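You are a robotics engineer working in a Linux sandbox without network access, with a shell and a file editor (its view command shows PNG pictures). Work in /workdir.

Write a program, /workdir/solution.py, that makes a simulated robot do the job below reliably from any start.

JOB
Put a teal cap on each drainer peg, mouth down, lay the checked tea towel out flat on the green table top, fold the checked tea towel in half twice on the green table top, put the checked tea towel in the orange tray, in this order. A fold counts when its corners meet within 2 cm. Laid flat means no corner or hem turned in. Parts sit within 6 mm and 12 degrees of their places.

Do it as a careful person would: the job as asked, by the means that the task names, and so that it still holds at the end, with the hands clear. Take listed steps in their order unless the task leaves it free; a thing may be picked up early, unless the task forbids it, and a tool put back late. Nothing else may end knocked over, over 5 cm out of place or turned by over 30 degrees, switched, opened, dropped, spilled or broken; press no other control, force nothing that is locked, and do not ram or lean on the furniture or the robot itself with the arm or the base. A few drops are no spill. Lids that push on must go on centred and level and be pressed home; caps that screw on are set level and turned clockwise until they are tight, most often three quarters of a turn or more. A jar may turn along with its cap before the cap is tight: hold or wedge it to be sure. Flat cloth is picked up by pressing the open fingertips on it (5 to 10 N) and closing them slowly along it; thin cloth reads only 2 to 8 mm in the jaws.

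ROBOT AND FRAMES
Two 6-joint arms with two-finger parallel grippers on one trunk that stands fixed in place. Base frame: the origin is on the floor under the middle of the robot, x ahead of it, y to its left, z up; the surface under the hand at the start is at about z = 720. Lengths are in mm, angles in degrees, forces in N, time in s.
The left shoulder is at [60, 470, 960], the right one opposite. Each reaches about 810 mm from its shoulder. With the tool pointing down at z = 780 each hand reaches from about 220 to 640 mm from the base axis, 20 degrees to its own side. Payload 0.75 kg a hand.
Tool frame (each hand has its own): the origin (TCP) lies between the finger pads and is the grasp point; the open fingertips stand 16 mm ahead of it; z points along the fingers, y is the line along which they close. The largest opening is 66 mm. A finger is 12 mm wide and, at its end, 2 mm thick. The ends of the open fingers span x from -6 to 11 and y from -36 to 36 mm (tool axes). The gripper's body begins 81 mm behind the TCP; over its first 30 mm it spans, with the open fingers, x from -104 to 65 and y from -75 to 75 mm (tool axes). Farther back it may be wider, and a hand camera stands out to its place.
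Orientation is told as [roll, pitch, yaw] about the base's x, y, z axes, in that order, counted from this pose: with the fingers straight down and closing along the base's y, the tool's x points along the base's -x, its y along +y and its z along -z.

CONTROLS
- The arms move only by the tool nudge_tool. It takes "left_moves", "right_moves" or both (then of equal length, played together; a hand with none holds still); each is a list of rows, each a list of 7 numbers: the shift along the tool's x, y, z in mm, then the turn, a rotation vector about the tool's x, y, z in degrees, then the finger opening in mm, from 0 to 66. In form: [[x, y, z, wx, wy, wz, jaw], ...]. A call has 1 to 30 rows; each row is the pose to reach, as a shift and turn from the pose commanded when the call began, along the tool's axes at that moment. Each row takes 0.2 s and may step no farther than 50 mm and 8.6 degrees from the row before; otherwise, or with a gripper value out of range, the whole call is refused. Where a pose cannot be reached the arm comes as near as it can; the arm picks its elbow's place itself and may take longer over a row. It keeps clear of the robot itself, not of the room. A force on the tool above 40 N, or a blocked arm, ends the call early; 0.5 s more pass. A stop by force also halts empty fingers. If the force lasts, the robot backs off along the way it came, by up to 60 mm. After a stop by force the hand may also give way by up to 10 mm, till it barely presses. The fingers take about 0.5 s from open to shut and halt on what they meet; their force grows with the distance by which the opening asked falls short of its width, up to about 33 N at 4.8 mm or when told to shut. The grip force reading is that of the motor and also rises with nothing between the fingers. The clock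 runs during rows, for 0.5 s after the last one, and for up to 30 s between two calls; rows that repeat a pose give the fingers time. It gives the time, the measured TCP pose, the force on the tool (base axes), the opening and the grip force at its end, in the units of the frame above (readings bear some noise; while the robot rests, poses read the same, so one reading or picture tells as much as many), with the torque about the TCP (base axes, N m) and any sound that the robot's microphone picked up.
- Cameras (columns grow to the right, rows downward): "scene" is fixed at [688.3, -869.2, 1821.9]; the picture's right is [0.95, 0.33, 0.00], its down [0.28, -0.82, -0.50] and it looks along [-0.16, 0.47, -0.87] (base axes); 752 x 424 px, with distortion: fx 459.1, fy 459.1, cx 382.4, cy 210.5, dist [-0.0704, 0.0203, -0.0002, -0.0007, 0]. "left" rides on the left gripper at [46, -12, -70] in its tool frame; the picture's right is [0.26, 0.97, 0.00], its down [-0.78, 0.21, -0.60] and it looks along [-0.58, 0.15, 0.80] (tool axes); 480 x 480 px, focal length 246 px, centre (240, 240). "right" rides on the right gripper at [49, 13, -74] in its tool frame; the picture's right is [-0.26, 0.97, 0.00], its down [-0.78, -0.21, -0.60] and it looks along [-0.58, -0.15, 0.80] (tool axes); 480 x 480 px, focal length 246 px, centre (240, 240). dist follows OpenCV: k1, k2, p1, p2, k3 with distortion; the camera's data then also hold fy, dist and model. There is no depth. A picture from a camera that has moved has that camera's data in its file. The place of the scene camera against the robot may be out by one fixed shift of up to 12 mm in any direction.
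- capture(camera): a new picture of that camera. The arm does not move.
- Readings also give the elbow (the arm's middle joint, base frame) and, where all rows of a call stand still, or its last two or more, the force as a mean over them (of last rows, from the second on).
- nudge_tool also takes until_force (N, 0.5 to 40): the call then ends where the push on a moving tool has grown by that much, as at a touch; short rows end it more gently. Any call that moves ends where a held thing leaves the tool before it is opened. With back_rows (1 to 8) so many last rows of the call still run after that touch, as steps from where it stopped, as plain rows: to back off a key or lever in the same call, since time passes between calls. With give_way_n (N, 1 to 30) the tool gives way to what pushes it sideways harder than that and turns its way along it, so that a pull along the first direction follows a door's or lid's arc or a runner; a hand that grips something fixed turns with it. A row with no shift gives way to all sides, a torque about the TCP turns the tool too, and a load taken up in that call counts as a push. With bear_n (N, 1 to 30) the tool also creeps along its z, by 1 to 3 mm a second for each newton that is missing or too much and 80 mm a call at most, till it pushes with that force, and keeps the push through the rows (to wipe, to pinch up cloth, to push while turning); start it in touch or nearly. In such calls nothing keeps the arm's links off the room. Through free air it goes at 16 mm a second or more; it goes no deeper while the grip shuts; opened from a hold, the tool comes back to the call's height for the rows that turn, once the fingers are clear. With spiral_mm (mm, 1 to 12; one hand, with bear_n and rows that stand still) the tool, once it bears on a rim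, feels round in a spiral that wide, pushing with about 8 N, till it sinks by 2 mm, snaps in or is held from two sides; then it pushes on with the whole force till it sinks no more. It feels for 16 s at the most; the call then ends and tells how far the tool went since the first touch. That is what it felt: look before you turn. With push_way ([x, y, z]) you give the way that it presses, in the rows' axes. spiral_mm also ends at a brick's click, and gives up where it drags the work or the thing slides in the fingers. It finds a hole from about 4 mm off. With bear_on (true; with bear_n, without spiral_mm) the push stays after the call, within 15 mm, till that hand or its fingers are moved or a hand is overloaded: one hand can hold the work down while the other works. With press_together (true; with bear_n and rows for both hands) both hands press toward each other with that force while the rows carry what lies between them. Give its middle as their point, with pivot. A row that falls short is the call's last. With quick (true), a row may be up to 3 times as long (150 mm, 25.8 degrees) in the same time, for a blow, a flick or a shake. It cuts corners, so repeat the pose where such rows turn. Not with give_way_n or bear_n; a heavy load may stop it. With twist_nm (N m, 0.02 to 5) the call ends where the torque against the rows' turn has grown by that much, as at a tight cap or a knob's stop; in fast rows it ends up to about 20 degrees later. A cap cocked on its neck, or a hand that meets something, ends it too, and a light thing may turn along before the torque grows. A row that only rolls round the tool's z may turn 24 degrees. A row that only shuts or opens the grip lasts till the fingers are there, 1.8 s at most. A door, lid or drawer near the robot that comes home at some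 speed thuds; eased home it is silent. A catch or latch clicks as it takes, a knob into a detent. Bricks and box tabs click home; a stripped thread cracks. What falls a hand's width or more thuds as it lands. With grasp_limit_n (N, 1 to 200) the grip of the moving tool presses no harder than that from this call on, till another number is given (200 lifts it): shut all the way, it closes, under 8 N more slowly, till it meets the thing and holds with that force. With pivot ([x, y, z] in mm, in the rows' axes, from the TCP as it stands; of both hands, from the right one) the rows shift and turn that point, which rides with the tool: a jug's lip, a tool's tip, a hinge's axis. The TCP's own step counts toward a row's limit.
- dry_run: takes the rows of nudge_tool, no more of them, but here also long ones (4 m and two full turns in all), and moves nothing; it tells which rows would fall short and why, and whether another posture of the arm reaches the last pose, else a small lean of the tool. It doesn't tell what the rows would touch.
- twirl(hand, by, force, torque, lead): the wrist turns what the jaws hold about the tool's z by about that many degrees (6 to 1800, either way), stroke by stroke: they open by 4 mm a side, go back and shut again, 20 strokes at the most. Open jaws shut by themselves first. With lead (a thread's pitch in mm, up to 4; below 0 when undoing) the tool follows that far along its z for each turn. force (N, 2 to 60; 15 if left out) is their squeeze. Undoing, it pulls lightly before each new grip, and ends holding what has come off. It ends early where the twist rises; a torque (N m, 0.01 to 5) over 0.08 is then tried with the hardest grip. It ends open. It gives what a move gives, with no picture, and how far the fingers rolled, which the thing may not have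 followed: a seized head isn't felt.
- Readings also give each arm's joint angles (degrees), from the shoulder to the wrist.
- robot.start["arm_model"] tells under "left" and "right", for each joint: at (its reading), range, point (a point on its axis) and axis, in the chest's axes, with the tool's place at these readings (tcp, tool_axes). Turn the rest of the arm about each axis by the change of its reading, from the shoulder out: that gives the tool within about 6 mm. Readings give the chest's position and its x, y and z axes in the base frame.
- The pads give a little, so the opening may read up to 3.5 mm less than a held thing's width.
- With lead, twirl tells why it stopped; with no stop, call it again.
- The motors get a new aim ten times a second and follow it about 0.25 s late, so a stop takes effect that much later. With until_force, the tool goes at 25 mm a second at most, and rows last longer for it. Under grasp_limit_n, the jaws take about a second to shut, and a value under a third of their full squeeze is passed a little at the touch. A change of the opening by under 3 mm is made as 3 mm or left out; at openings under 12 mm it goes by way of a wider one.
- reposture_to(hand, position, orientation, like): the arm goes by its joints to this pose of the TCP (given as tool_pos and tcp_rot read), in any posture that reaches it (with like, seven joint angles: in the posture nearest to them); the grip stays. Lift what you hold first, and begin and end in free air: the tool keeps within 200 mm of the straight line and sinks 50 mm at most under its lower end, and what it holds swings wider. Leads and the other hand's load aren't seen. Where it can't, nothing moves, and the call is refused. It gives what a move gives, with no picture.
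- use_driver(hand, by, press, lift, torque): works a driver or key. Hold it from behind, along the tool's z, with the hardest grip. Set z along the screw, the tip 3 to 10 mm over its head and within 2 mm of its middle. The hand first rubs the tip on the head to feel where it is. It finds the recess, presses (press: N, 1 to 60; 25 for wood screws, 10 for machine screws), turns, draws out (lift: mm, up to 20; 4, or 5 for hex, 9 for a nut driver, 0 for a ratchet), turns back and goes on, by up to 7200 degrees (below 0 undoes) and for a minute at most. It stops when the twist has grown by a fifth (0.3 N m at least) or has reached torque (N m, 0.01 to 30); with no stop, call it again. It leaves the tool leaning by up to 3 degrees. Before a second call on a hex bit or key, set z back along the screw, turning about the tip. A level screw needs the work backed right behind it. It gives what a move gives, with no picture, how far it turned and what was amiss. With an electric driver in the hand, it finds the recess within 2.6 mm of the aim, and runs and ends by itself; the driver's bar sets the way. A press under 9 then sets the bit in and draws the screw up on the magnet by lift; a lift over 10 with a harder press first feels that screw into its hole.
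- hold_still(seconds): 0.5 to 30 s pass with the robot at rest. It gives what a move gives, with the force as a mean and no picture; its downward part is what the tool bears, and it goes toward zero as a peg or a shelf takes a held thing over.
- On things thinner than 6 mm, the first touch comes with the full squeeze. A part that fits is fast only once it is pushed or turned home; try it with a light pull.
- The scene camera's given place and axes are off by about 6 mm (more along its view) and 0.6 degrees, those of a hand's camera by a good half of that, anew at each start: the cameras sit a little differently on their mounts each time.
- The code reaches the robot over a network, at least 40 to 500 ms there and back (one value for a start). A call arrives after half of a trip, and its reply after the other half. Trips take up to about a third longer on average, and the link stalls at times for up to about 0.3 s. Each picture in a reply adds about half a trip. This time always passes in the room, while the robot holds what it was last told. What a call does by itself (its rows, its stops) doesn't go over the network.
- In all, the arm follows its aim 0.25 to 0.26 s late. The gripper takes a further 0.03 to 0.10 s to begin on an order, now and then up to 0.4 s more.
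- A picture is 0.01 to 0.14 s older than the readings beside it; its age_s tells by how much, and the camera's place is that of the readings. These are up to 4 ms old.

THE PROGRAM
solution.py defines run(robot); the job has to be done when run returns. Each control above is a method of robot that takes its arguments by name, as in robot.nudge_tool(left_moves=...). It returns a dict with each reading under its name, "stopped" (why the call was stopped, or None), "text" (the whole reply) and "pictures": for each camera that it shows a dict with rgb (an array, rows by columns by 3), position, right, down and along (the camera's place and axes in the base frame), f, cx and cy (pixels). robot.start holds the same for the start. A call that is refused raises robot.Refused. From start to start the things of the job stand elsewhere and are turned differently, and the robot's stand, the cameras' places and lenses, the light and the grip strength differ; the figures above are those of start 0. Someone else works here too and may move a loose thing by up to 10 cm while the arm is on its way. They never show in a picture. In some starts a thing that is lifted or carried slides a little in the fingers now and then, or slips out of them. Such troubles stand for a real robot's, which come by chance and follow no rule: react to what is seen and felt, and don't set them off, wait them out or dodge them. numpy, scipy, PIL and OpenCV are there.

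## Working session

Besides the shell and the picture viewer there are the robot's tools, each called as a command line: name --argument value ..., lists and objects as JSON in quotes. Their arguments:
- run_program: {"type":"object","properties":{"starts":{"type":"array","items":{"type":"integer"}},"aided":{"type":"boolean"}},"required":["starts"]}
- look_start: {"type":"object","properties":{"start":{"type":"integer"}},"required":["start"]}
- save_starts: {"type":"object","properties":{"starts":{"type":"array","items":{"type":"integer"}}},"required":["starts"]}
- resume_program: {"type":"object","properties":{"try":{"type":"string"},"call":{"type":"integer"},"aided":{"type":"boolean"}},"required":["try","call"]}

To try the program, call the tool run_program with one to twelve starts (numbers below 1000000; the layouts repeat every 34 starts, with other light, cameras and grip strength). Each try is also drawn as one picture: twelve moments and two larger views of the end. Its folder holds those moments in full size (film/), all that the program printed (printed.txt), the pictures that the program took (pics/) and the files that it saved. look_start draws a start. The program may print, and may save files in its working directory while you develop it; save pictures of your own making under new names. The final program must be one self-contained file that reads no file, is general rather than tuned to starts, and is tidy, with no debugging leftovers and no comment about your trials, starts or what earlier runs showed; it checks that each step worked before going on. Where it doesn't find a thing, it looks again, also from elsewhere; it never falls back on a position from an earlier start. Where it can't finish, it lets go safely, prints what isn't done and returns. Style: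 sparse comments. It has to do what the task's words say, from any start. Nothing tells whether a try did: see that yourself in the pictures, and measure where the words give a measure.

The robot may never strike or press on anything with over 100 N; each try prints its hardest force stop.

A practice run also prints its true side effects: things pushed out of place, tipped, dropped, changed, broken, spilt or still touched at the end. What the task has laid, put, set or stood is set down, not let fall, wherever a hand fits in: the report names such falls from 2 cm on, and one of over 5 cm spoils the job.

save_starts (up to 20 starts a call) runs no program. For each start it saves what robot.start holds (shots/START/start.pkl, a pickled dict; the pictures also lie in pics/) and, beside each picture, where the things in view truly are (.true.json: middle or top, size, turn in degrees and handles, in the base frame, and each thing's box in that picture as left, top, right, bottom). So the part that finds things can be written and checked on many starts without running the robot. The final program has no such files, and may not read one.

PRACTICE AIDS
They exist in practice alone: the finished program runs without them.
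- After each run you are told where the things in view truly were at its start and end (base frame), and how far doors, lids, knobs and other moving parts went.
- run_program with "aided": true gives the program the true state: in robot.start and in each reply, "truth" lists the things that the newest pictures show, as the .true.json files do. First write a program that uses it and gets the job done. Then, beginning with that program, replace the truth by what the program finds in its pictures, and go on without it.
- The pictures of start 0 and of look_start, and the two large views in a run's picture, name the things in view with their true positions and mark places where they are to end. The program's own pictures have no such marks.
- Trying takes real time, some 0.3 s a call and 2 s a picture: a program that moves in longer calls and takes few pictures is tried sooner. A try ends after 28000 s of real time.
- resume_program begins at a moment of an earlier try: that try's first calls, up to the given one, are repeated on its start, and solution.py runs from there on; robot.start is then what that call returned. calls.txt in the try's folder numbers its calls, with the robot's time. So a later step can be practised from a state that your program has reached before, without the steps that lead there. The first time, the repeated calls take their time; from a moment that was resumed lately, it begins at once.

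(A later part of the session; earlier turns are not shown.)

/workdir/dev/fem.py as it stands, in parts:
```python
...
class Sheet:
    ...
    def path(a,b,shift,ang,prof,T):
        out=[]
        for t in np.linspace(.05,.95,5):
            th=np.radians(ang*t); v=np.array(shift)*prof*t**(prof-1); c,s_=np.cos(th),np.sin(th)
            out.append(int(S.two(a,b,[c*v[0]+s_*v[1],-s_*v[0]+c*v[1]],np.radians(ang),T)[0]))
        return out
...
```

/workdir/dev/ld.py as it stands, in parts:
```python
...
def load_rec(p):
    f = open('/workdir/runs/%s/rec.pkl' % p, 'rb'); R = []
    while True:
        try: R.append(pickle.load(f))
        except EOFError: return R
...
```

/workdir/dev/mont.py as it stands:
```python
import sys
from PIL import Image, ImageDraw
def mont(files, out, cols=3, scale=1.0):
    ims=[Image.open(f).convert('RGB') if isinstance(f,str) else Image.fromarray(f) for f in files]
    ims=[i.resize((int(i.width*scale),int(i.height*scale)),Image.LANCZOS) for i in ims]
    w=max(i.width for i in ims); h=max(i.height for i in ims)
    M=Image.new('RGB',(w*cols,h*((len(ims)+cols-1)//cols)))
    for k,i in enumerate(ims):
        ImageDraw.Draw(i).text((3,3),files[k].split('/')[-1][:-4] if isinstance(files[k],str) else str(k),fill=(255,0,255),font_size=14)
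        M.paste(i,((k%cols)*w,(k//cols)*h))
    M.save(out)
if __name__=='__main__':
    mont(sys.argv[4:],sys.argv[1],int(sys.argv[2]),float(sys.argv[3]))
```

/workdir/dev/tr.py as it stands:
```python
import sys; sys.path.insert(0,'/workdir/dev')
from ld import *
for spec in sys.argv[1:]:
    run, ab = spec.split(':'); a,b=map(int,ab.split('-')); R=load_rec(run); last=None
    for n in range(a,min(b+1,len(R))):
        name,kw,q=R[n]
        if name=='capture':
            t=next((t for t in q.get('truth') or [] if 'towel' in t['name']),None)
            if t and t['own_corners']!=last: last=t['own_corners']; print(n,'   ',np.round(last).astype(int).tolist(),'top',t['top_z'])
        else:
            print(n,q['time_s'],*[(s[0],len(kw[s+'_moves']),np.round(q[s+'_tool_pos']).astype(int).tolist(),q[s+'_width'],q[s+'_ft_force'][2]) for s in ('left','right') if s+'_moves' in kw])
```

View /workdir/v/m.png

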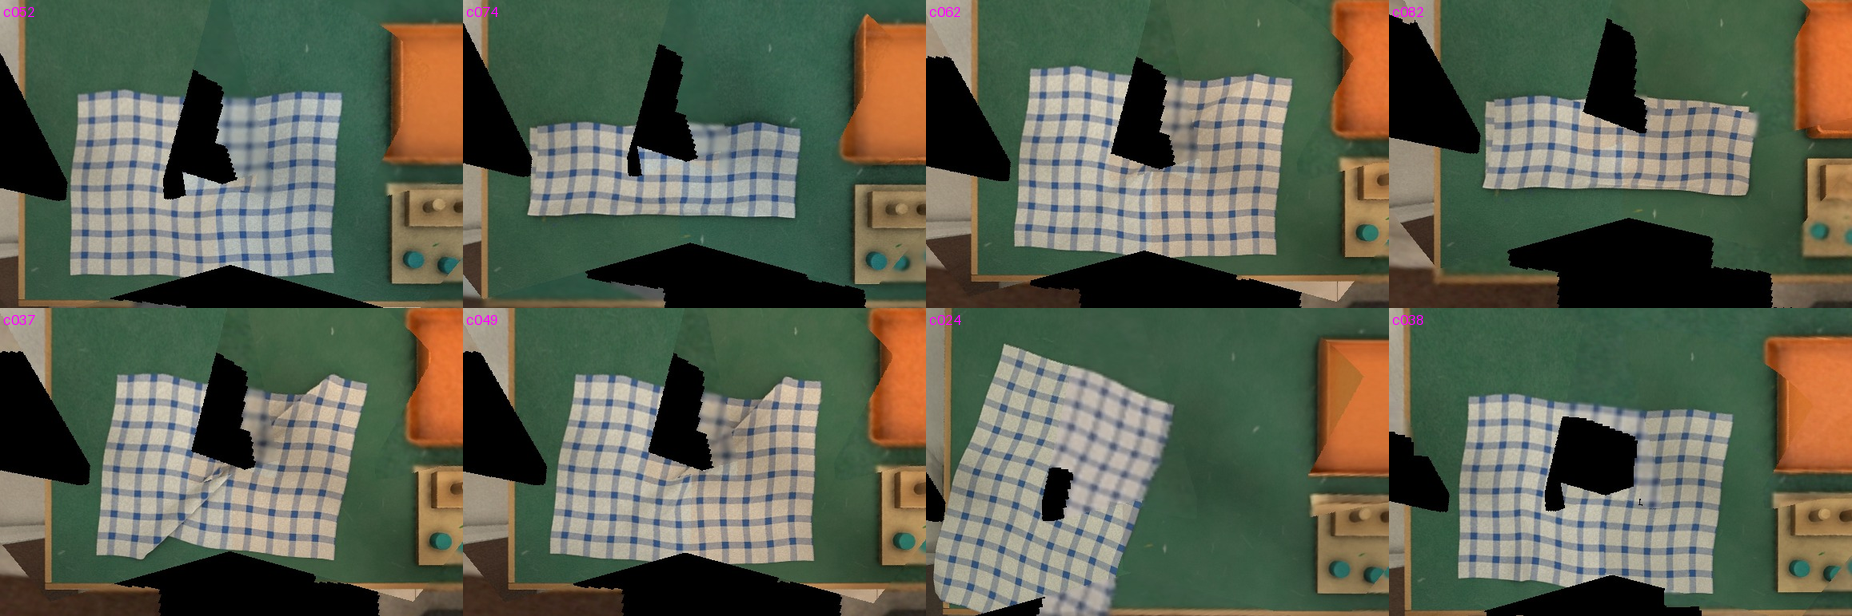

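```bash
cd /workdir && python3 - <<'E'
import sys; sys.path.insert(0,'dev')
from ld import *
R=load_rec('028_start1')
last=None
for i,(n,kw,q) in enumerate(R):
    for t in q.get('truth') or []:
        if 'tray' in t['name']:
            c=str({k:v for k,v in t.items() if k not in('box','name')})[:150]
            if c!=last: print(i,n,c,q.get('right_tool_pos')); last=c
for i in range(168,len(R)):
    q=R[i][2]; print(i,R[i][0],q.get('right_tool_pos'),q.get('right_ft_force'))
ims=[]
for run,c0,c1 in (('028_start1',70,75),('028_start6',78,83),('028_start1',84,88)):
    R=load_rec(run)
    for c in range(c0,c1):
        if R[c][0]=='capture' and R[c][1]['camera']!='scene':
            p=list(R[c][2]['pictures'].values())[0]['rgb']; ims.append(cv2.resize(p[:340,:],None,fx=1.3,fy=1.3))
M=np.hstack([np.vstack(ims[i:i+2]) for i in (0,2,4)])
cv2.imwrite('v/m.png',np.clip(M[...,::-1]*1.25,0,255).astype(np.uint8))
E
python3 dev/tr.py 028_start1:50-75 | cut -c1-200
```

```text
0 start {'top': [563.0, -350.0, 724.0], 'size': [218.0, 288.0], 'yaw': 0.0} [375.9, -402.2, 972.3]
0 start {'centre': [563.0, -350.0, 735.0], 'size': [230.0, 300.0, 30.0], 'yaw': 0.0, 'tilt': 0, 'foot_top_z': [720.0, 750.0]} [375.9, -402.2, 972.3]
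1 nudge_tool {'top': [563.0, -350.0, 724.0], 'size': [218.0, 288.0], 'yaw': 0.0} [339.6, -399.8, 1033.0]
1 nudge_tool {'centre': [563.0, -350.0, 735.0], 'size': [230.0, 300.0, 30.0], 'yaw': 0.0, 'tilt': 0, 'foot_top_z': [720.0, 750.0]} [339.6, -399.8, 1033.0]
2 capture {'top': [563.0, -350.0, 724.0], 'size': [218.0, 288.0], 'yaw': 0.0} None
2 capture {'centre': [563.0, -350.0, 735.0], 'size': [230.0, 300.0, 30.0], 'yaw': 0.0, 'tilt': 0, 'foot_top_z': [720.0, 750.0]} None
3 capture {'top': [563.0, -350.0, 724.0], 'size': [218.0, 288.0], 'yaw': 0.0} None
3 capture {'centre': [563.0, -350.0, 735.0], 'size': [230.0, 300.0, 30.0], 'yaw': 0.0, 'tilt': 0, 'foot_top_z': [720.0, 750.0]} None
4 capture {'top': [563.0, -350.0, 724.0], 'size': [218.0, 288.0], 'yaw': 0.0} None
4 capture {'centre': [563.0, -350.0, 735.0], 'size': [230.0, 300.0, 30.0], 'yaw': 0.0, 'tilt': 0, 'foot_top_z': [720.0, 750.0]} None
5 nudge_tool {'top': [563.0, -350.0, 724.0], 'size': [218.0, 288.0], 'yaw': 0.0} [352.6, -374.8, 887.8]
5 nudge_tool {'centre': [563.0, -350.0, 735.0], 'size': [230.0, 300.0, 30.0], 'yaw': 0.0, 'tilt': 0, 'foot_top_z': [720.0, 750.0]} [352.6, -374.8, 887.8]
6 capture {'top': [563.0, -350.0, 724.0], 'size': [218.0, 288.0], 'yaw': 0.0} None
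6 capture {'centre': [563.0, -350.0, 735.0], 'size': [230.0, 300.0, 30.0], 'yaw': 0.0, 'tilt': 0, 'foot_top_z': [720.0, 750.0]} None
7 capture {'top': [563.0, -350.0, 724.0], 'size': [218.0, 288.0], 'yaw': 0.0} None
7 capture {'centre': [563.0, -350.0, 735.0], 'size': [230.0, 300.0, 30.0], 'yaw': 0.0, 'tilt': 0, 'foot_top_z': [720.0, 750.0]} None
8 nudge_tool {'top': [563.0, -350.0, 724.0], 'size': [218.0, 288.0], 'yaw': 0.0} [305.2, -356.5, 825.3]
8 nudge_tool {'centre': [563.0, -350.0, 735.0], 'size': [230.0, 300.0, 30.0], 'yaw': 0.0, 'tilt': 0, 'foot_top_z': [720.0, 750.0]} [305.2, -356.5, 825.3]
9 capture {'top': [563.0, -350.0, 724.0], 'size': [218.0, 288.0], 'yaw': 0.0} None
9 capture {'centre': [563.0, -350.0, 735.0], 'size': [230.0, 300.0, 30.0], 'yaw': 0.0, 'tilt': 0, 'foot_top_z': [720.0, 750.0]} None
10 capture {'top': [563.0, -350.0, 724.0], 'size': [218.0, 288.0], 'yaw': 0.0} None
10 capture {'centre': [563.0, -350.0, 735.0], 'size': [230.0, 300.0, 30.0], 'yaw': 0.0, 'tilt': 0, 'foot_top_z': [720.0, 750.0]} None
11 nudge_tool {'top': [563.0, -350.0, 724.0], 'size': [218.0, 288.0], 'yaw': 0.0} [364.4, -361.1, 885.6]
11 nudge_tool {'centre': [563.0, -350.0, 735.0], 'size': [230.0, 300.0, 30.0], 'yaw': 0.0, 'tilt': 0, 'foot_top_z': [720.0, 750.0]} [364.4, -361.1, 885.6]
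12 capture {'top': [563.0, -350.0, 724.0], 'size': [218.0, 288.0], 'yaw': 0.0} None
12 capture {'centre': [563.0, -350.0, 735.0], 'size': [230.0, 300.0, 30.0], 'yaw': 0.0, 'tilt': 0, 'foot_top_z': [720.0, 750.0]} None
13 capture {'top': [563.0, -350.0, 724.0], 'size': [218.0, 288.0], 'yaw': 0.0} None
13 capture {'centre': [563.0, -350.0, 735.0], 'size': [230.0, 300.0, 30.0], 'yaw': 0.0, 'tilt': 0, 'foot_top_z': [720.0, 750.0]} None
14 nudge_tool {'top': [563.0, -350.0, 724.0], 'size': [218.0, 288.0], 'yaw': 0.0} [379.8, -131.3, 863.5]
14 nudge_tool {'centre': [563.0, -350.0, 735.0], 'size': [230.0, 300.0, 30.0], 'yaw': 0.0, 'tilt': 0, 'foot_top_z': [720.0, 750.0]} [379.8, -131.3, 863.5]
15 capture {'top': [563.0, -350.0, 724.0], 'size': [218.0, 288.0], 'yaw': 0.0} None
15 capture {'centre': [563.0, -350.0, 735.0], 'size': [230.0, 300.0, 30.0], 'yaw': 0.0, 'tilt': 0, 'foot_top_z': [720.0, 750.0]} None
16 capture {'top': [563.0, -350.0, 724.0], 'size': [218.0, 288.0], 'yaw': 0.0} None
16 capture {'centre': [563.0, -350.0, 735.0], 'size': [230.0, 300.0, 30.0], 'yaw': 0.0, 'tilt': 0, 'foot_top_z': [720.0, 750.0]} None
17 nudge_tool {'top': [563.0, -350.0, 724.0], 'size': [218.0, 288.0], 'yaw': 0.0} [455.8, -233.3, 912.5]
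17 nudge_tool {'centre': [563.0, -350.0, 735.0], 'size': [230.0, 300.0, 30.0], 'yaw': 0.0, 'tilt': 0, 'foot_top_z': [720.0, 750.0]} [455.8, -233.3, 912.5]
18 capture {'top': [563.0, -350.0, 724.0], 'size': [218.0, 288.0], 'yaw': 0.0} None
18 capture {'centre': [563.0, -350.0, 735.0], 'size': [230.0, 300.0, 30.0], 'yaw': 0.0, 'tilt': 0, 'foot_top_z': [720.0, 750.0]} None
19 capture {'top': [563.0, -350.0, 724.0], 'size': [218.0, 288.0], 'yaw': 0.0} None
19 capture {'centre': [563.0, -350.0, 735.0], 'size': [230.0, 300.0, 30.0], 'yaw': 0.0, 'tilt': 0, 'foot_top_z': [720.0, 750.0]} None
20 capture {'top': [563.0, -350.0, 724.0], 'size': [218.0, 288.0], 'yaw': 0.0} None
20 capture {'centre': [563.0, -350.0, 735.0], 'size': [230.0, 300.0, 30.0], 'yaw': 0.0, 'tilt': 0, 'foot_top_z': [720.0, 750.0]} None
21 nudge_tool {'top': [563.0, -350.0, 724.0], 'size': [218.0, 288.0], 'yaw': 0.0} [347.1, -63.3, 908.7]
21 nudge_tool {'centre': [563.0, -350.0, 735.0], 'size': [230.0, 300.0, 30.0], 'yaw': 0.0, 'tilt': 0, 'foot_top_z': [720.0, 750.0]} [347.1, -63.3, 908.7]
22 capture {'top': [563.0, -350.0, 724.0], 'size': [218.0, 288.0], 'yaw': 0.0} None
22 capture {'centre': [563.0, -350.0, 735.0], 'size': [230.0, 300.0, 30.0], 'yaw': 0.0, 'tilt': 0, 'foot_top_z': [720.0, 750.0]} None
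23 capture {'top': [563.0, -350.0, 724.0], 'size': [218.0, 288.0], 'yaw': 0.0} None
23 capture {'centre': [563.0, -350.0, 735.0], 'size': [230.0, 300.0, 30.0], 'yaw': 0.0, 'tilt': 0, 'foot_top_z': [720.0, 750.0]} None
24 capture {'top': [563.0, -350.0, 724.0], 'size': [218.0, 288.0], 'yaw': 0.0} None
24 capture {'centre': [563.0, -350.0, 735.0], 'size': [230.0, 300.0, 30.0], 'yaw': 0.0, 'tilt': 0, 'foot_top_z': [720.0, 750.0]} None
25 nudge_tool {'top': [563.0, -350.0, 724.0], 'size': [218.0, 288.0], 'yaw': 0.0} [288.6, 159.0, 771.0]
33 nudge_tool {'centre': [563.0, -350.0, 735.0], 'size': [230.0, 300.0, 30.0], 'yaw': 0.0, 'tilt': 0, 'foot_top_z': [720.0, 750.0]} [356.7, 6.2, 742.0]
34 nudge_tool {'top': [563.0, -350.0, 724.0], 'size': [218.0, 288.0], 'yaw': 0.0} [356.8, 6.1, 742.1]
34 nudge_tool {'centre': [563.0, -350.0, 735.0], 'size': [230.0, 300.0, 30.0], 'yaw': 0.0, 'tilt': 0, 'foot_top_z': [720.0, 750.0]} [356.8, 6.1, 742.1]
35 nudge_tool {'top': [563.0, -350.0, 724.0], 'size': [218.0, 288.0], 'yaw': 0.0} [356.7, 7.6, 811.8]
35 nudge_tool {'centre': [563.0, -350.0, 735.0], 'size': [230.0, 300.0, 30.0], 'yaw': 0.0, 'tilt': 0, 'foot_top_z': [720.0, 750.0]} [356.7, 7.6, 811.8]
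36 nudge_tool {'top': [563.0, -350.0, 724.0], 'size': [218.0, 288.0], 'yaw': 0.0} [370.8, -62.9, 920.2]
36 nudge_tool {'centre': [563.0, -350.0, 735.0], 'size': [230.0, 300.0, 30.0], 'yaw': 0.0, 'tilt': 0, 'foot_top_z': [720.0, 750.0]} [370.8, -62.9, 920.2]
37 capture {'top': [563.0, -350.0, 724.0], 'size': [218.0, 288.0], 'yaw': 0.0} None
37 capture {'centre': [563.0, -350.0, 735.0], 'size': [230.0, 300.0, 30.0], 'yaw': 0.0, 'tilt': 0, 'foot_top_z': [720.0, 750.0]} None
38 capture {'top': [563.0, -350.0, 724.0], 'size': [218.0, 288.0], 'yaw': 0.0} None
38 capture {'centre': [563.0, -350.0, 735.0], 'size': [230.0, 300.0, 30.0], 'yaw': 0.0, 'tilt': 0, 'foot_top_z': [720.0, 750.0]} None
39 capture {'top': [563.0, -350.0, 724.0], 'size': [218.0, 288.0], 'yaw': 0.0} None
39 capture {'centre': [563.0, -350.0, 735.0], 'size': [230.0, 300.0, 30.0], 'yaw': 0.0, 'tilt': 0, 'foot_top_z': [720.0, 750.0]} None
40 nudge_tool {'top': [563.0, -350.0, 724.0], 'size': [218.0, 288.0], 'yaw': 0.0} [283.5, 17.5, 782.5]
46 nudge_tool {'centre': [563.0, -350.0, 735.0], 'size': [230.0, 300.0, 30.0], 'yaw': 0.0, 'tilt': 0, 'foot_top_z': [720.0, 750.0]} [511.5, -46.0, 741.5]
47 nudge_tool {'top': [563.0, -350.0, 724.0], 'size': [218.0, 288.0], 'yaw': 0.0} [512.5, -45.9, 741.5]
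47 nudge_tool {'centre': [563.0, -350.0, 735.0], 'size': [230.0, 300.0, 30.0], 'yaw': 0.0, 'tilt': 0, 'foot_top_z': [720.0, 750.0]} [512.5, -45.9, 741.5]
48 nudge_tool {'top': [563.0, -350.0, 724.0], 'size': [218.0, 288.0], 'yaw': 0.0} [510.9, -49.1, 800.5]
48 nudge_tool {'centre': [563.0, -350.0, 735.0], 'size': [230.0, 300.0, 30.0], 'yaw': 0.0, 'tilt': 0, 'foot_top_z': [720.0, 750.0]} [510.9, -49.1, 800.5]
49 nudge_tool {'top': [563.0, -350.0, 724.0], 'size': [218.0, 288.0], 'yaw': 0.0} [358.4, -64.4, 918.6]
49 nudge_tool {'centre': [563.0, -350.0, 735.0], 'size': [230.0, 300.0, 30.0], 'yaw': 0.0, 'tilt': 0, 'foot_top_z': [720.0, 750.0]} [358.4, -64.4, 918.6]
50 capture {'top': [563.0, -350.0, 724.0], 'size': [218.0, 288.0], 'yaw': 0.0} None
50 capture {'centre': [563.0, -350.0, 735.0], 'size': [230.0, 300.0, 30.0], 'yaw': 0.0, 'tilt': 0, 'foot_top_z': [720.0, 750.0]} None
51 capture {'top': [563.0, -350.0, 724.0], 'size': [218.0, 288.0], 'yaw': 0.0} None
51 capture {'centre': [563.0, -350.0, 735.0], 'size': [230.0, 300.0, 30.0], 'yaw': 0.0, 'tilt': 0, 'foot_top_z': [720.0, 750.0]} None
52 capture {'top': [563.0, -350.0, 724.0], 'size': [218.0, 288.0], 'yaw': 0.0} None
52 capture {'centre': [563.0, -350.0, 735.0], 'size': [230.0, 300.0, 30.0], 'yaw': 0.0, 'tilt': 0, 'foot_top_z': [720.0, 750.0]} None
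53 nudge_tool {'top': [563.0, -350.0, 724.0], 'size': [218.0, 288.0], 'yaw': 0.0} [354.4, -64.6, 919.6]
53 nudge_tool {'centre': [563.0, -350.0, 735.0], 'size': [230.0, 300.0, 30.0], 'yaw': 0.0, 'tilt': 0, 'foot_top_z': [720.0, 750.0]} [354.4, -64.6, 919.6]
54 capture {'top': [563.0, -350.0, 724.0], 'size': [218.0, 288.0], 'yaw': 0.0} None
54 capture {'centre': [563.0, -350.0, 735.0], 'size': [230.0, 300.0, 30.0], 'yaw': 0.0, 'tilt': 0, 'foot_top_z': [720.0, 750.0]} None
55 capture {'top': [563.0, -350.0, 724.0], 'size': [218.0, 288.0], 'yaw': 0.0} None
55 capture {'centre': [563.0, -350.0, 735.0], 'size': [230.0, 300.0, 30.0], 'yaw': 0.0, 'tilt': 0, 'foot_top_z': [720.0, 750.0]} None
56 capture {'top': [563.0, -350.0, 724.0], 'size': [218.0, 288.0], 'yaw': 0.0} None
56 capture {'centre': [563.0, -350.0, 735.0], 'size': [230.0, 300.0, 30.0], 'yaw': 0.0, 'tilt': 0, 'foot_top_z': [720.0, 750.0]} None
57 nudge_tool {'top': [563.0, -350.0, 724.0], 'size': [218.0, 288.0], 'yaw': 0.0} [420.3, -84.1, 778.8]
57 nudge_tool {'centre': [563.0, -350.0, 735.0], 'size': [230.0, 300.0, 30.0], 'yaw': 0.0, 'tilt': 0, 'foot_top_z': [720.0, 750.0]} [420.3, -84.1, 778.8]
58 capture {'top': [563.0, -350.0, 724.0], 'size': [218.0, 288.0], 'yaw': 0.0} None
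58 capture {'centre': [563.0, -350.0, 735.0], 'size': [230.0, 300.0, 30.0], 'yaw': 0.0, 'tilt': 0, 'foot_top_z': [720.0, 750.0]} None
59 capture {'top': [563.0, -350.0, 724.0], 'size': [218.0, 288.0], 'yaw': 0.0} None
59 capture {'centre': [563.0, -350.0, 735.0], 'size': [230.0, 300.0, 30.0], 'yaw': 0.0, 'tilt': 0, 'foot_top_z': [720.0, 750.0]} None
60 capture {'top': [563.0, -350.0, 724.0], 'size': [218.0, 288.0], 'yaw': 0.0} None
60 capture {'centre': [563.0, -350.0, 735.0], 'size': [230.0, 300.0, 30.0], 'yaw': 0.0, 'tilt': 0, 'foot_top_z': [720.0, 750.0]} None
61 nudge_tool {'top': [563.0, -350.0, 724.0], 'size': [218.0, 288.0], 'yaw': 0.0} [418.2, -85.9, 751.8]
61 nudge_tool {'centre': [563.0, -350.0, 735.0], 'size': [230.0, 300.0, 30.0], 'yaw': 0.0, 'tilt': 0, 'foot_top_z': [720.0, 750.0]} [418.2, -85.9, 751.8]
62 nudge_tool {'top': [563.0, -350.0, 724.0], 'size': [218.0, 288.0], 'yaw': 0.0} [415.6, -88.1, 747.9]
62 nudge_tool {'centre': [563.0, -350.0, 735.0], 'size': [230.0, 300.0, 30.0], 'yaw': 0.0, 'tilt': 0, 'foot_top_z': [720.0, 750.0]} [415.6, -88.1, 747.9]
63 nudge_tool {'top': [563.0, -350.0, 724.0], 'size': [218.0, 288.0], 'yaw': 0.0} [416.4, -86.8, 748.1]
63 nudge_tool {'centre': [563.0, -350.0, 735.0], 'size': [230.0, 300.0, 30.0], 'yaw': 0.0, 'tilt': 0, 'foot_top_z': [720.0, 750.0]} [416.4, -86.8, 748.1]
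64 nudge_tool {'top': [563.0, -350.0, 724.0], 'size': [218.0, 288.0], 'yaw': 0.0} [417.9, -85.2, 740.8]
64 nudge_tool {'centre': [563.0, -350.0, 735.0], 'size': [230.0, 300.0, 30.0], 'yaw': 0.0, 'tilt': 0, 'foot_top_z': [720.0, 750.0]} [417.9, -85.2, 740.8]
65 nudge_tool {'top': [563.0, -350.0, 724.0], 'size': [218.0, 288.0], 'yaw': 0.0} [418.4, -84.6, 740.6]
65 nudge_tool {'centre': [563.0, -350.0, 735.0], 'size': [230.0, 300.0, 30.0], 'yaw': 0.0, 'tilt': 0, 'foot_top_z': [720.0, 750.0]} [418.4, -84.6, 740.6]
66 nudge_tool {'top': [563.0, -350.0, 724.0], 'size': [218.0, 288.0], 'yaw': 0.0} [415.3, -87.4, 919.5]
66 nudge_tool {'centre': [563.0, -350.0, 735.0], 'size': [230.0, 300.0, 30.0], 'yaw': 0.0, 'tilt': 0, 'foot_top_z': [720.0, 750.0]} [415.3, -87.4, 919.5]
67 nudge_tool {'top': [563.0, -350.0, 724.0], 'size': [218.0, 288.0], 'yaw': 0.0} [569.2, -92.1, 930.7]
67 nudge_tool {'centre': [563.0, -350.0, 735.0], 'size': [230.0, 300.0, 30.0], 'yaw': 0.0, 'tilt': 0, 'foot_top_z': [720.0, 750.0]} [569.2, -92.1, 930.7]
68 nudge_tool {'top': [563.0, -350.0, 724.0], 'size': [218.0, 288.0], 'yaw': 0.0} [369.1, -89.7, 748.9]
68 nudge_tool {'centre': [563.0, -350.0, 735.0], 'size': [230.0, 300.0, 30.0], 'yaw': 0.0, 'tilt': 0, 'foot_top_z': [720.0, 750.0]} [369.1, -89.7, 748.9]
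69 nudge_tool {'top': [563.0, -350.0, 724.0], 'size': [218.0, 288.0], 'yaw': 0.0} [344.3, -95.6, 750.4]
69 nudge_tool {'centre': [563.0, -350.0, 735.0], 'size': [230.0, 300.0, 30.0], 'yaw': 0.0, 'tilt': 0, 'foot_top_z': [720.0, 750.0]} [344.3, -95.6, 750.4]
70 nudge_tool {'top': [563.0, -350.0, 724.0], 'size': [218.0, 288.0], 'yaw': 0.0} [332.8, -88.4, 812.7]
70 nudge_tool {'centre': [563.0, -350.0, 735.0], 'size': [230.0, 300.0, 30.0], 'yaw': 0.0, 'tilt': 0, 'foot_top_z': [720.0, 750.0]} [332.8, -88.4, 812.7]
71 nudge_tool {'top': [563.0, -350.0, 724.0], 'size': [218.0, 288.0], 'yaw': 0.0} [399.1, -62.1, 922.2]
71 nudge_tool {'centre': [563.0, -350.0, 735.0], 'size': [230.0, 300.0, 30.0], 'yaw': 0.0, 'tilt': 0, 'foot_top_z': [720.0, 750.0]} [399.1, -62.1, 922.2]
72 capture {'top': [563.0, -350.0, 724.0], 'size': [218.0, 288.0], 'yaw': 0.0} None
72 capture {'centre': [563.0, -350.0, 735.0], 'size': [230.0, 300.0, 30.0], 'yaw': 0.0, 'tilt': 0, 'foot_top_z': [720.0, 750.0]} None
73 capture {'top': [563.0, -350.0, 724.0], 'size': [218.0, 288.0], 'yaw': 0.0} None
73 capture {'centre': [563.0, -350.0, 735.0], 'size': [230.0, 300.0, 30.0], 'yaw': 0.0, 'tilt': 0, 'foot_top_z': [720.0, 750.0]} None
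74 capture {'top': [563.0, -350.0, 724.0], 'size': [218.0, 288.0], 'yaw': 0.0} None
74 capture {'centre': [563.0, -350.0, 735.0], 'size': [230.0, 300.0, 30.0], 'yaw': 0.0, 'tilt': 0, 'foot_top_z': [720.0, 750.0]} None
75 nudge_tool {'top': [563.0, -350.0, 724.0], 'size': [218.0, 288.0], 'yaw': 0.0} [479.1, -2.7, 770.3]
75 nudge_tool {'centre': [563.0, -350.0, 735.0], 'size': [230.0, 300.0, 30.0], 'yaw': 0.0, 'tilt': 0, 'foot_top_z': [720.0, 750.0]} [479.1, -2.7, 770.3]
76 capture {'top': [563.0, -350.0, 724.0], 'size': [218.0, 288.0], 'yaw': 0.0} None
76 capture {'centre': [563.0, -350.0, 735.0], 'size': [230.0, 300.0, 30.0], 'yaw': 0.0, 'tilt': 0, 'foot_top_z': [720.0, 750.0]} None
77 capture {'top': [563.0, -350.0, 724.0], 'size': [218.0, 288.0], 'yaw': 0.0} None
77 capture {'centre': [563.0, -350.0, 735.0], 'size': [230.0, 300.0, 30.0], 'yaw': 0.0, 'tilt': 0, 'foot_top_z': [720.0, 750.0]} None
< truncated lines 129-233 >
...op': [563.0, -350.0, 724.0], 'size': [218.0, 288.0], 'yaw': 0.0} [517.7, -1.0, 759.3]
132 nudge_tool {'centre': [563.0, -350.0, 735.0], 'size': [230.0, 300.0, 30.0], 'yaw': 0.0, 'tilt': 0, 'foot_top_z': [720.0, 750.0]} [517.7, -1.0, 759.3]
133 nudge_tool {'top': [563.0, -350.0, 724.0], 'size': [218.0, 288.0], 'yaw': 0.0} [517.2, -81.2, 822.5]
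133 nudge_tool {'centre': [563.0, -350.0, 735.0], 'size': [230.0, 300.0, 30.0], 'yaw': 0.0, 'tilt': 0, 'foot_top_z': [720.0, 750.0]} [517.2, -81.2, 822.5]
134 nudge_tool {'top': [563.0, -350.0, 724.0], 'size': [218.0, 288.0], 'yaw': 0.0} [443.9, -88.2, 926.0]
134 nudge_tool {'centre': [563.0, -350.0, 735.0], 'size': [230.0, 300.0, 30.0], 'yaw': 0.0, 'tilt': 0, 'foot_top_z': [720.0, 750.0]} [443.9, -88.2, 926.0]
135 nudge_tool {'top': [563.0, -350.0, 724.0], 'size': [218.0, 288.0], 'yaw': 0.0} [398.1, -71.9, 923.6]
135 nudge_tool {'centre': [563.0, -350.0, 735.0], 'size': [230.0, 300.0, 30.0], 'yaw': 0.0, 'tilt': 0, 'foot_top_z': [720.0, 750.0]} [398.1, -71.9, 923.6]
136 capture {'top': [563.0, -350.0, 724.0], 'size': [218.0, 288.0], 'yaw': 0.0} None
136 capture {'centre': [563.0, -350.0, 735.0], 'size': [230.0, 300.0, 30.0], 'yaw': 0.0, 'tilt': 0, 'foot_top_z': [720.0, 750.0]} None
137 capture {'top': [563.0, -350.0, 724.0], 'size': [218.0, 288.0], 'yaw': 0.0} None
137 capture {'centre': [563.0, -350.0, 735.0], 'size': [230.0, 300.0, 30.0], 'yaw': 0.0, 'tilt': 0, 'foot_top_z': [720.0, 750.0]} None
138 capture {'top': [563.0, -350.0, 724.0], 'size': [218.0, 288.0], 'yaw': 0.0} None
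138 capture {'centre': [563.0, -350.0, 735.0], 'size': [230.0, 300.0, 30.0], 'yaw': 0.0, 'tilt': 0, 'foot_top_z': [720.0, 750.0]} None
139 nudge_tool {'top': [563.0, -350.0, 724.0], 'size': [218.0, 288.0], 'yaw': 0.0} [408.6, -47.0, 770.0]
139 nudge_tool {'centre': [563.0, -350.0, 735.0], 'size': [230.0, 300.0, 30.0], 'yaw': 0.0, 'tilt': 0, 'foot_top_z': [720.0, 750.0]} [408.6, -47.0, 770.0]
140 capture {'top': [563.0, -350.0, 724.0], 'size': [218.0, 288.0], 'yaw': 0.0} None
140 capture {'centre': [563.0, -350.0, 735.0], 'size': [230.0, 300.0, 30.0], 'yaw': 0.0, 'tilt': 0, 'foot_top_z': [720.0, 750.0]} None
141 capture {'top': [563.0, -350.0, 724.0], 'size': [218.0, 288.0], 'yaw': 0.0} None
141 capture {'centre': [563.0, -350.0, 735.0], 'size': [230.0, 300.0, 30.0], 'yaw': 0.0, 'tilt': 0, 'foot_top_z': [720.0, 750.0]} None
142 capture {'top': [563.0, -350.0, 724.0], 'size': [218.0, 288.0], 'yaw': 0.0} None
142 capture {'centre': [563.0, -350.0, 735.0], 'size': [230.0, 300.0, 30.0], 'yaw': 0.0, 'tilt': 0, 'foot_top_z': [720.0, 750.0]} None
143 nudge_tool {'top': [563.0, -350.0, 724.0], 'size': [218.0, 288.0], 'yaw': 0.0} [408.1, -44.2, 749.5]
143 nudge_tool {'centre': [563.0, -350.0, 735.0], 'size': [230.0, 300.0, 30.0], 'yaw': 0.0, 'tilt': 0, 'foot_top_z': [720.0, 750.0]} [408.1, -44.2, 749.5]
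144 nudge_tool {'top': [563.0, -350.0, 724.0], 'size': [218.0, 288.0], 'yaw': 0.0} [408.0, -43.9, 749.3]
144 nudge_tool {'centre': [563.0, -350.0, 735.0], 'size': [230.0, 300.0, 30.0], 'yaw': 0.0, 'tilt': 0, 'foot_top_z': [720.0, 750.0]} [408.0, -43.9, 749.3]
145 nudge_tool {'top': [563.0, -350.0, 724.0], 'size': [218.0, 288.0], 'yaw': 0.0} [408.4, -41.7, 742.2]
145 nudge_tool {'centre': [563.0, -350.0, 735.0], 'size': [230.0, 300.0, 30.0], 'yaw': 0.0, 'tilt': 0, 'foot_top_z': [720.0, 750.0]} [408.4, -41.7, 742.2]
146 nudge_tool {'top': [563.0, -350.0, 724.0], 'size': [218.0, 288.0], 'yaw': 0.0} [552.7, -22.0, 742.3]
146 nudge_tool {'centre': [563.0, -350.0, 735.0], 'size': [230.0, 300.0, 30.0], 'yaw': 0.0, 'tilt': 0, 'foot_top_z': [720.0, 750.0]} [552.7, -22.0, 742.3]
147 nudge_tool {'top': [563.0, -350.0, 724.0], 'size': [218.0, 288.0], 'yaw': 0.0} [552.6, -22.0, 742.3]
147 nudge_tool {'centre': [563.0, -350.0, 735.0], 'size': [230.0, 300.0, 30.0], 'yaw': 0.0, 'tilt': 0, 'foot_top_z': [720.0, 750.0]} [552.6, -22.0, 742.3]
148 nudge_tool {'top': [563.0, -350.0, 724.0], 'size': [218.0, 288.0], 'yaw': 0.0} [552.0, -22.6, 801.5]
148 nudge_tool {'centre': [563.0, -350.0, 735.0], 'size': [230.0, 300.0, 30.0], 'yaw': 0.0, 'tilt': 0, 'foot_top_z': [720.0, 750.0]} [552.0, -22.6, 801.5]
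149 nudge_tool {'top': [563.0, -350.0, 724.0], 'size': [218.0, 288.0], 'yaw': 0.0} [463.9, -80.8, 922.8]
149 nudge_tool {'centre': [563.0, -350.0, 735.0], 'size': [230.0, 300.0, 30.0], 'yaw': 0.0, 'tilt': 0, 'foot_top_z': [720.0, 750.0]} [463.9, -80.8, 922.8]
150 capture {'top': [563.0, -350.0, 724.0], 'size': [218.0, 288.0], 'yaw': 0.0} None
150 capture {'centre': [563.0, -350.0, 735.0], 'size': [230.0, 300.0, 30.0], 'yaw': 0.0, 'tilt': 0, 'foot_top_z': [720.0, 750.0]} None
151 capture {'top': [563.0, -350.0, 724.0], 'size': [218.0, 288.0], 'yaw': 0.0} None
151 capture {'centre': [563.0, -350.0, 735.0], 'size': [230.0, 300.0, 30.0], 'yaw': 0.0, 'tilt': 0, 'foot_top_z': [720.0, 750.0]} None
152 capture {'top': [563.0, -350.0, 724.0], 'size': [218.0, 288.0], 'yaw': 0.0} None
152 capture {'centre': [563.0, -350.0, 735.0], 'size': [230.0, 300.0, 30.0], 'yaw': 0.0, 'tilt': 0, 'foot_top_z': [720.0, 750.0]} None
153 nudge_tool {'top': [563.0, -350.0, 724.0], 'size': [218.0, 288.0], 'yaw': 0.0} [528.0, -37.2, 777.2]
153 nudge_tool {'centre': [563.0, -350.0, 735.0], 'size': [230.0, 300.0, 30.0], 'yaw': 0.0, 'tilt': 0, 'foot_top_z': [720.0, 750.0]} [528.0, -37.2, 777.2]
154 capture {'top': [563.0, -350.0, 724.0], 'size': [218.0, 288.0], 'yaw': 0.0} None
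154 capture {'centre': [563.0, -350.0, 735.0], 'size': [230.0, 300.0, 30.0], 'yaw': 0.0, 'tilt': 0, 'foot_top_z': [720.0, 750.0]} None
155 capture {'top': [563.0, -350.0, 724.0], 'size': [218.0, 288.0], 'yaw': 0.0} None
155 capture {'centre': [563.0, -350.0, 735.0], 'size': [230.0, 300.0, 30.0], 'yaw': 0.0, 'tilt': 0, 'foot_top_z': [720.0, 750.0]} None
156 capture {'top': [563.0, -350.0, 724.0], 'size': [218.0, 288.0], 'yaw': 0.0} None
156 capture {'centre': [563.0, -350.0, 735.0], 'size': [230.0, 300.0, 30.0], 'yaw': 0.0, 'tilt': 0, 'foot_top_z': [720.0, 750.0]} None
157 nudge_tool {'top': [563.0, -350.0, 724.0], 'size': [218.0, 288.0], 'yaw': 0.0} [528.4, -36.7, 756.1]
157 nudge_tool {'centre': [563.0, -350.0, 735.0], 'size': [230.0, 300.0, 30.0], 'yaw': 0.0, 'tilt': 0, 'foot_top_z': [720.0, 750.0]} [528.4, -36.7, 756.1]
158 nudge_tool {'top': [563.0, -350.0, 724.0], 'size': [218.0, 288.0], 'yaw': 0.0} [523.1, -42.0, 743.1]
158 nudge_tool {'centre': [563.0, -350.0, 735.0], 'size': [230.0, 300.0, 30.0], 'yaw': 0.0, 'tilt': 0, 'foot_top_z': [720.0, 750.0]} [523.1, -42.0, 743.1]
159 nudge_tool {'top': [563.0, -350.0, 724.0], 'size': [218.0, 288.0], 'yaw': 0.0} [526.1, -39.5, 742.6]
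159 nudge_tool {'centre': [563.0, -350.0, 735.0], 'size': [230.0, 300.0, 30.0], 'yaw': 0.0, 'tilt': 0, 'foot_top_z': [720.0, 750.0]} [526.1, -39.5, 742.6]
160 nudge_tool {'top': [563.0, -350.0, 724.0], 'size': [218.0, 288.0], 'yaw': 0.0} [553.3, -27.2, 743.1]
160 nudge_tool {'centre': [563.0, -350.0, 735.0], 'size': [230.0, 300.0, 30.0], 'yaw': 0.0, 'tilt': 0, 'foot_top_z': [720.0, 750.0]} [553.3, -27.2, 743.1]
161 nudge_tool {'top': [563.0, -350.0, 724.0], 'size': [218.0, 288.0], 'yaw': 0.0} [553.4, -27.2, 743.0]
161 nudge_tool {'centre': [563.0, -350.0, 735.0], 'size': [230.0, 300.0, 30.0], 'yaw': 0.0, 'tilt': 0, 'foot_top_z': [720.0, 750.0]} [553.4, -27.2, 743.0]
162 nudge_tool {'top': [563.0, -350.0, 724.0], 'size': [218.0, 288.0], 'yaw': 0.0} [552.3, -29.6, 808.6]
162 nudge_tool {'centre': [563.0, -350.0, 735.0], 'size': [230.0, 300.0, 30.0], 'yaw': 0.0, 'tilt': 0, 'foot_top_z': [720.0, 750.0]} [552.3, -29.6, 808.6]
163 nudge_tool {'top': [563.0, -350.0, 724.0], 'size': [218.0, 288.0], 'yaw': 0.0} [463.9, -83.9, 920.0]
163 nudge_tool {'centre': [563.0, -350.0, 735.0], 'size': [230.0, 300.0, 30.0], 'yaw': 0.0, 'tilt': 0, 'foot_top_z': [720.0, 750.0]} [463.9, -83.9, 920.0]
164 capture {'top': [563.0, -350.0, 724.0], 'size': [218.0, 288.0], 'yaw': 0.0} None
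164 capture {'centre': [563.0, -350.0, 735.0], 'size': [230.0, 300.0, 30.0], 'yaw': 0.0, 'tilt': 0, 'foot_top_z': [720.0, 750.0]} None
165 capture {'top': [563.0, -350.0, 724.0], 'size': [218.0, 288.0], 'yaw': 0.0} None
165 capture {'centre': [563.0, -350.0, 735.0], 'size': [230.0, 300.0, 30.0], 'yaw': 0.0, 'tilt': 0, 'foot_top_z': [720.0, 750.0]} None
166 capture {'top': [563.0, -350.0, 724.0], 'size': [218.0, 288.0], 'yaw': 0.0} None
166 capture {'centre': [563.0, -350.0, 735.0], 'size': [230.0, 300.0, 30.0], 'yaw': 0.0, 'tilt': 0, 'foot_top_z': [720.0, 750.0]} None
167 nudge_tool {'top': [563.0, -350.0, 724.0], 'size': [218.0, 288.0], 'yaw': 0.0} [464.2, -83.8, 922.6]
167 nudge_tool {'centre': [563.0, -350.0, 735.0], 'size': [230.0, 300.0, 30.0], 'yaw': 0.0, 'tilt': 0, 'foot_top_z': [720.0, 750.0]} [464.2, -83.8, 922.6]
168 nudge_tool {'top': [563.0, -350.0, 724.0], 'size': [218.0, 288.0], 'yaw': 0.0} [517.8, -202.6, 883.6]
168 nudge_tool {'centre': [563.0, -350.0, 735.0], 'size': [230.0, 300.0, 30.0], 'yaw': 0.0, 'tilt': 0, 'foot_top_z': [720.0, 750.0]} [517.8, -202.6, 883.6]
169 nudge_tool {'top': [563.0, -350.0, 724.0], 'size': [218.0, 288.0], 'yaw': 0.0} [521.1, -145.4, 771.4]
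169 nudge_tool {'centre': [563.0, -350.0, 735.0], 'size': [230.0, 300.0, 30.0], 'yaw': 0.0, 'tilt': 0, 'foot_top_z': [720.0, 750.0]} [521.1, -145.4, 771.4]
170 nudge_tool {'top': [563.0, -350.0, 724.0], 'size': [218.0, 288.0], 'yaw': 0.0} [522.2, -145.1, 769.7]
170 nudge_tool {'centre': [563.0, -350.0, 735.0], 'size': [230.0, 300.0, 30.0], 'yaw': 0.0, 'tilt': 0, 'foot_top_z': [720.0, 750.0]} [522.2, -145.1, 769.7]
171 nudge_tool {'top': [563.0, -350.0, 724.0], 'size': [218.0, 288.0], 'yaw': 0.0} [524.5, -149.0, 770.0]
171 nudge_tool {'centre': [563.0, -350.0, 735.0], 'size': [230.0, 300.0, 30.0], 'yaw': 0.0, 'tilt': 0, 'foot_top_z': [720.0, 750.0]} [524.5, -149.0, 770.0]
172 nudge_tool {'top': [563.0, -350.0, 724.0], 'size': [218.0, 288.0], 'yaw': 0.0} [525.0, -141.3, 763.2]
172 nudge_tool {'centre': [563.0, -350.0, 735.0], 'size': [230.0, 300.0, 30.0], 'yaw': 0.0, 'tilt': 0, 'foot_top_z': [720.0, 750.0]} [525.0, -141.3, 763.2]
173 nudge_tool {'top': [563.0, -350.0, 724.0], 'size': [218.0, 288.0], 'yaw': 0.0} [527.0, -125.5, 759.8]
173 nudge_tool {'centre': [563.0, -350.0, 735.0], 'size': [230.0, 300.0, 30.0], 'yaw': 0.0, 'tilt': 0, 'foot_top_z': [720.0, 750.0]} [527.0, -125.5, 759.8]
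174 capture {'top': [563.0, -350.0, 724.0], 'size': [218.0, 288.0], 'yaw': 0.0} None
174 capture {'centre': [563.0, -350.0, 735.0], 'size': [230.0, 300.0, 30.0], 'yaw': 0.0, 'tilt': 0, 'foot_top_z': [720.0, 750.0]} None
175 nudge_tool {'top': [563.0, -350.0, 724.0], 'size': [218.0, 288.0], 'yaw': 0.0} [521.6, -121.5, 752.3]
175 nudge_tool {'centre': [563.0, -350.0, 735.0], 'size': [230.0, 300.0, 30.0], 'yaw': 0.0, 'tilt': 0, 'foot_top_z': [720.0, 750.0]} [521.6, -121.5, 752.3]
176 nudge_tool {'top': [565.0, -390.0, 724.0], 'size': [218.0, 288.0], 'yaw': 1.0} [569.7, -333.3, 790.0]
176 nudge_tool {'centre': [565.0, -390.0, 735.0], 'size': [230.0, 300.0, 30.0], 'yaw': 1.0, 'tilt': 0, 'foot_top_z': [720.0, 750.0]} [569.7, -333.3, 790.0]
177 capture {'top': [565.0, -390.0, 724.0], 'size': [218.0, 288.0], 'yaw': 1.0} None
177 capture {'centre': [565.0, -390.0, 735.0], 'size': [230.0, 300.0, 30.0], 'yaw': 1.0, 'tilt': 0, 'foot_top_z': [720.0, 750.0]} None
178 nudge_tool {'top': [565.0, -390.0, 724.0], 'size': [218.0, 288.0], 'yaw': 1.0} [570.8, -474.4, 768.3]
178 nudge_tool {'centre': [565.0, -390.0, 735.0], 'size': [230.0, 300.0, 30.0], 'yaw': 1.0, 'tilt': 0, 'foot_top_z': [720.0, 750.0]} [570.8, -474.4, 768.3]
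179 nudge_tool {'top': [565.0, -390.0, 724.0], 'size': [218.0, 288.0], 'yaw': 1.0} [571.5, -475.5, 767.1]
179 nudge_tool {'centre': [565.0, -390.0, 735.0], 'size': [230.0, 300.0, 30.0], 'yaw': 1.0, 'tilt': 0, 'foot_top_z': [720.0, 750.0]} [571.5, -475.5, 767.1]
180 nudge_tool {'top': [565.0, -390.0, 724.0], 'size': [218.0, 288.0], 'yaw': 1.0} [566.1, -508.6, 860.2]
180 nudge_tool {'centre': [565.0, -390.0, 735.0], 'size': [230.0, 300.0, 30.0], 'yaw': 1.0, 'tilt': 0, 'foot_top_z': [720.0, 750.0]} [566.1, -508.6, 860.2]
181 nudge_tool {'top': [565.0, -390.0, 724.0], 'size': [218.0, 288.0], 'yaw': 1.0} [445.2, -351.6, 944.2]
181 nudge_tool {'centre': [565.0, -390.0, 735.0], 'size': [230.0, 300.0, 30.0], 'yaw': 1.0, 'tilt': 0, 'foot_top_z': [720.0, 750.0]} [445.2, -351.6, 944.2]
182 capture {'top': [565.0, -390.0, 724.0], 'size': [218.0, 288.0], 'yaw': 1.0} None
182 capture {'centre': [565.0, -390.0, 735.0], 'size': [230.0, 300.0, 30.0], 'yaw': 1.0, 'tilt': 0, 'foot_top_z': [720.0, 750.0]} None
183 nudge_tool {'top': [565.0, -390.0, 724.0], 'size': [218.0, 288.0], 'yaw': 1.0} [328.2, -417.7, 919.0]
183 nudge_tool {'centre': [565.0, -390.0, 735.0], 'size': [230.0, 300.0, 30.0], 'yaw': 1.0, 'tilt': 0, 'foot_top_z': [720.0, 750.0]} [328.2, -417.7, 919.0]
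168 nudge_tool [517.8, -202.6, 883.6] [5.2, 2.3, 1.6]
169 nudge_tool [521.1, -145.4, 771.4] [-8.0, -3.8, 4.4]
170 nudge_tool [522.2, -145.1, 769.7] [-9.0, -2.5, 4.6]
171 nudge_tool [524.5, -149.0, 770.0] [-5.6, -1.4, 3.4]
172 nudge_tool [525.0, -141.3, 763.2] [-7.3, -2.1, 10.8]
173 nudge_tool [527.0, -125.5, 759.8] [-9.2, -5.6, 9.6]
174 capture None None
175 nudge_tool [521.6, -121.5, 752.3] [-3.8, -1.7, 3.8]
176 nudge_tool [569.7, -333.3, 790.0] [12.3, 0.9, -6.1]
177 capture None None
178 nudge_tool [570.8, -474.4, 768.3] [-10.5, 3.8, 3.5]
179 nudge_tool [571.5, -475.5, 767.1] [1.5, 0.2, 1.0]
180 nudge_tool [566.1, -508.6, 860.2] [0.5, 0.1, -5.8]
181 nudge_tool [445.2, -351.6, 944.2] [8.5, 1.8, -0.9]
182 capture None None
183 nudge_tool [328.2, -417.7, 919.0] [6.4, 2.2, 0.3]
50     [[574, -116, 721], [569, 344, 722], [254, 357, 721], [259, -103, 721]] top 726.0
53 101.7 ('l', 2, [356, 263, 915], 66.0, -1.2) ('r', 2, [354, -65, 920], 65.7, -2.6)
57 109.7 ('l', 18, [414, 320, 766], 44.0, 2.8) ('r', 18, [420, -84, 779], 43.7, 2.8)
61 114.1 ('l', 5, [415, 323, 747], 44.0, 3.5) ('r', 5, [418, -86, 752], 43.7, 3.3)
62 115.3 ('r', 2, [416, -88, 748], 43.7, -0.6)
63 116.5 ('r', 2, [416, -87, 748], 43.7, 2.8)
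64 119.0 ('l', 8, [416, 323, 737], 44.0, 8.8) ('r', 8, [418, -85, 741], 43.7, 11.3)
65 126.8 ('l', 10, [415, 323, 737], 2.2, 13.7) ('r', 10, [418, -85, 741], 5.0, 11.6)
66 130.5 ('l', 14, [413, 322, 922], 2.2, -5.9) ('r', 14, [415, -87, 920], 2.5, -3.6)
67 133.4 ('l', 10, [573, 324, 928], 2.2, -1.5) ('r', 10, [569, -92, 931], 2.5, -0.6)
68 138.4 ('l', 20, [365, 330, 749], 2.2, 2.1) ('r', 20, [369, -90, 749], 2.5, 2.9)
69 141.0 ('l', 9, [342, 331, 757], 44.3, -4.4) ('r', 9, [344, -96, 750], 43.7, -5.2)
70 143.1 ('l', 6, [333, 328, 814], 44.3, -6.5) ('r', 6, [333, -88, 813], 43.7, -5.3)
71 147.5 ('l', 17, [396, 260, 914], 66.0, -1.0) ('r', 17, [399, -62, 922], 65.7, -0.2)
72     [[511, -109, 721], [513, 350, 723], [512, 363, 721], [479, -88, 721]] top 742.0
75 154.4 ('l', 12, [404, 263, 767], 0.0, 3.1) ('r', 12, [479, -3, 770], 0.0, 3.3)
```

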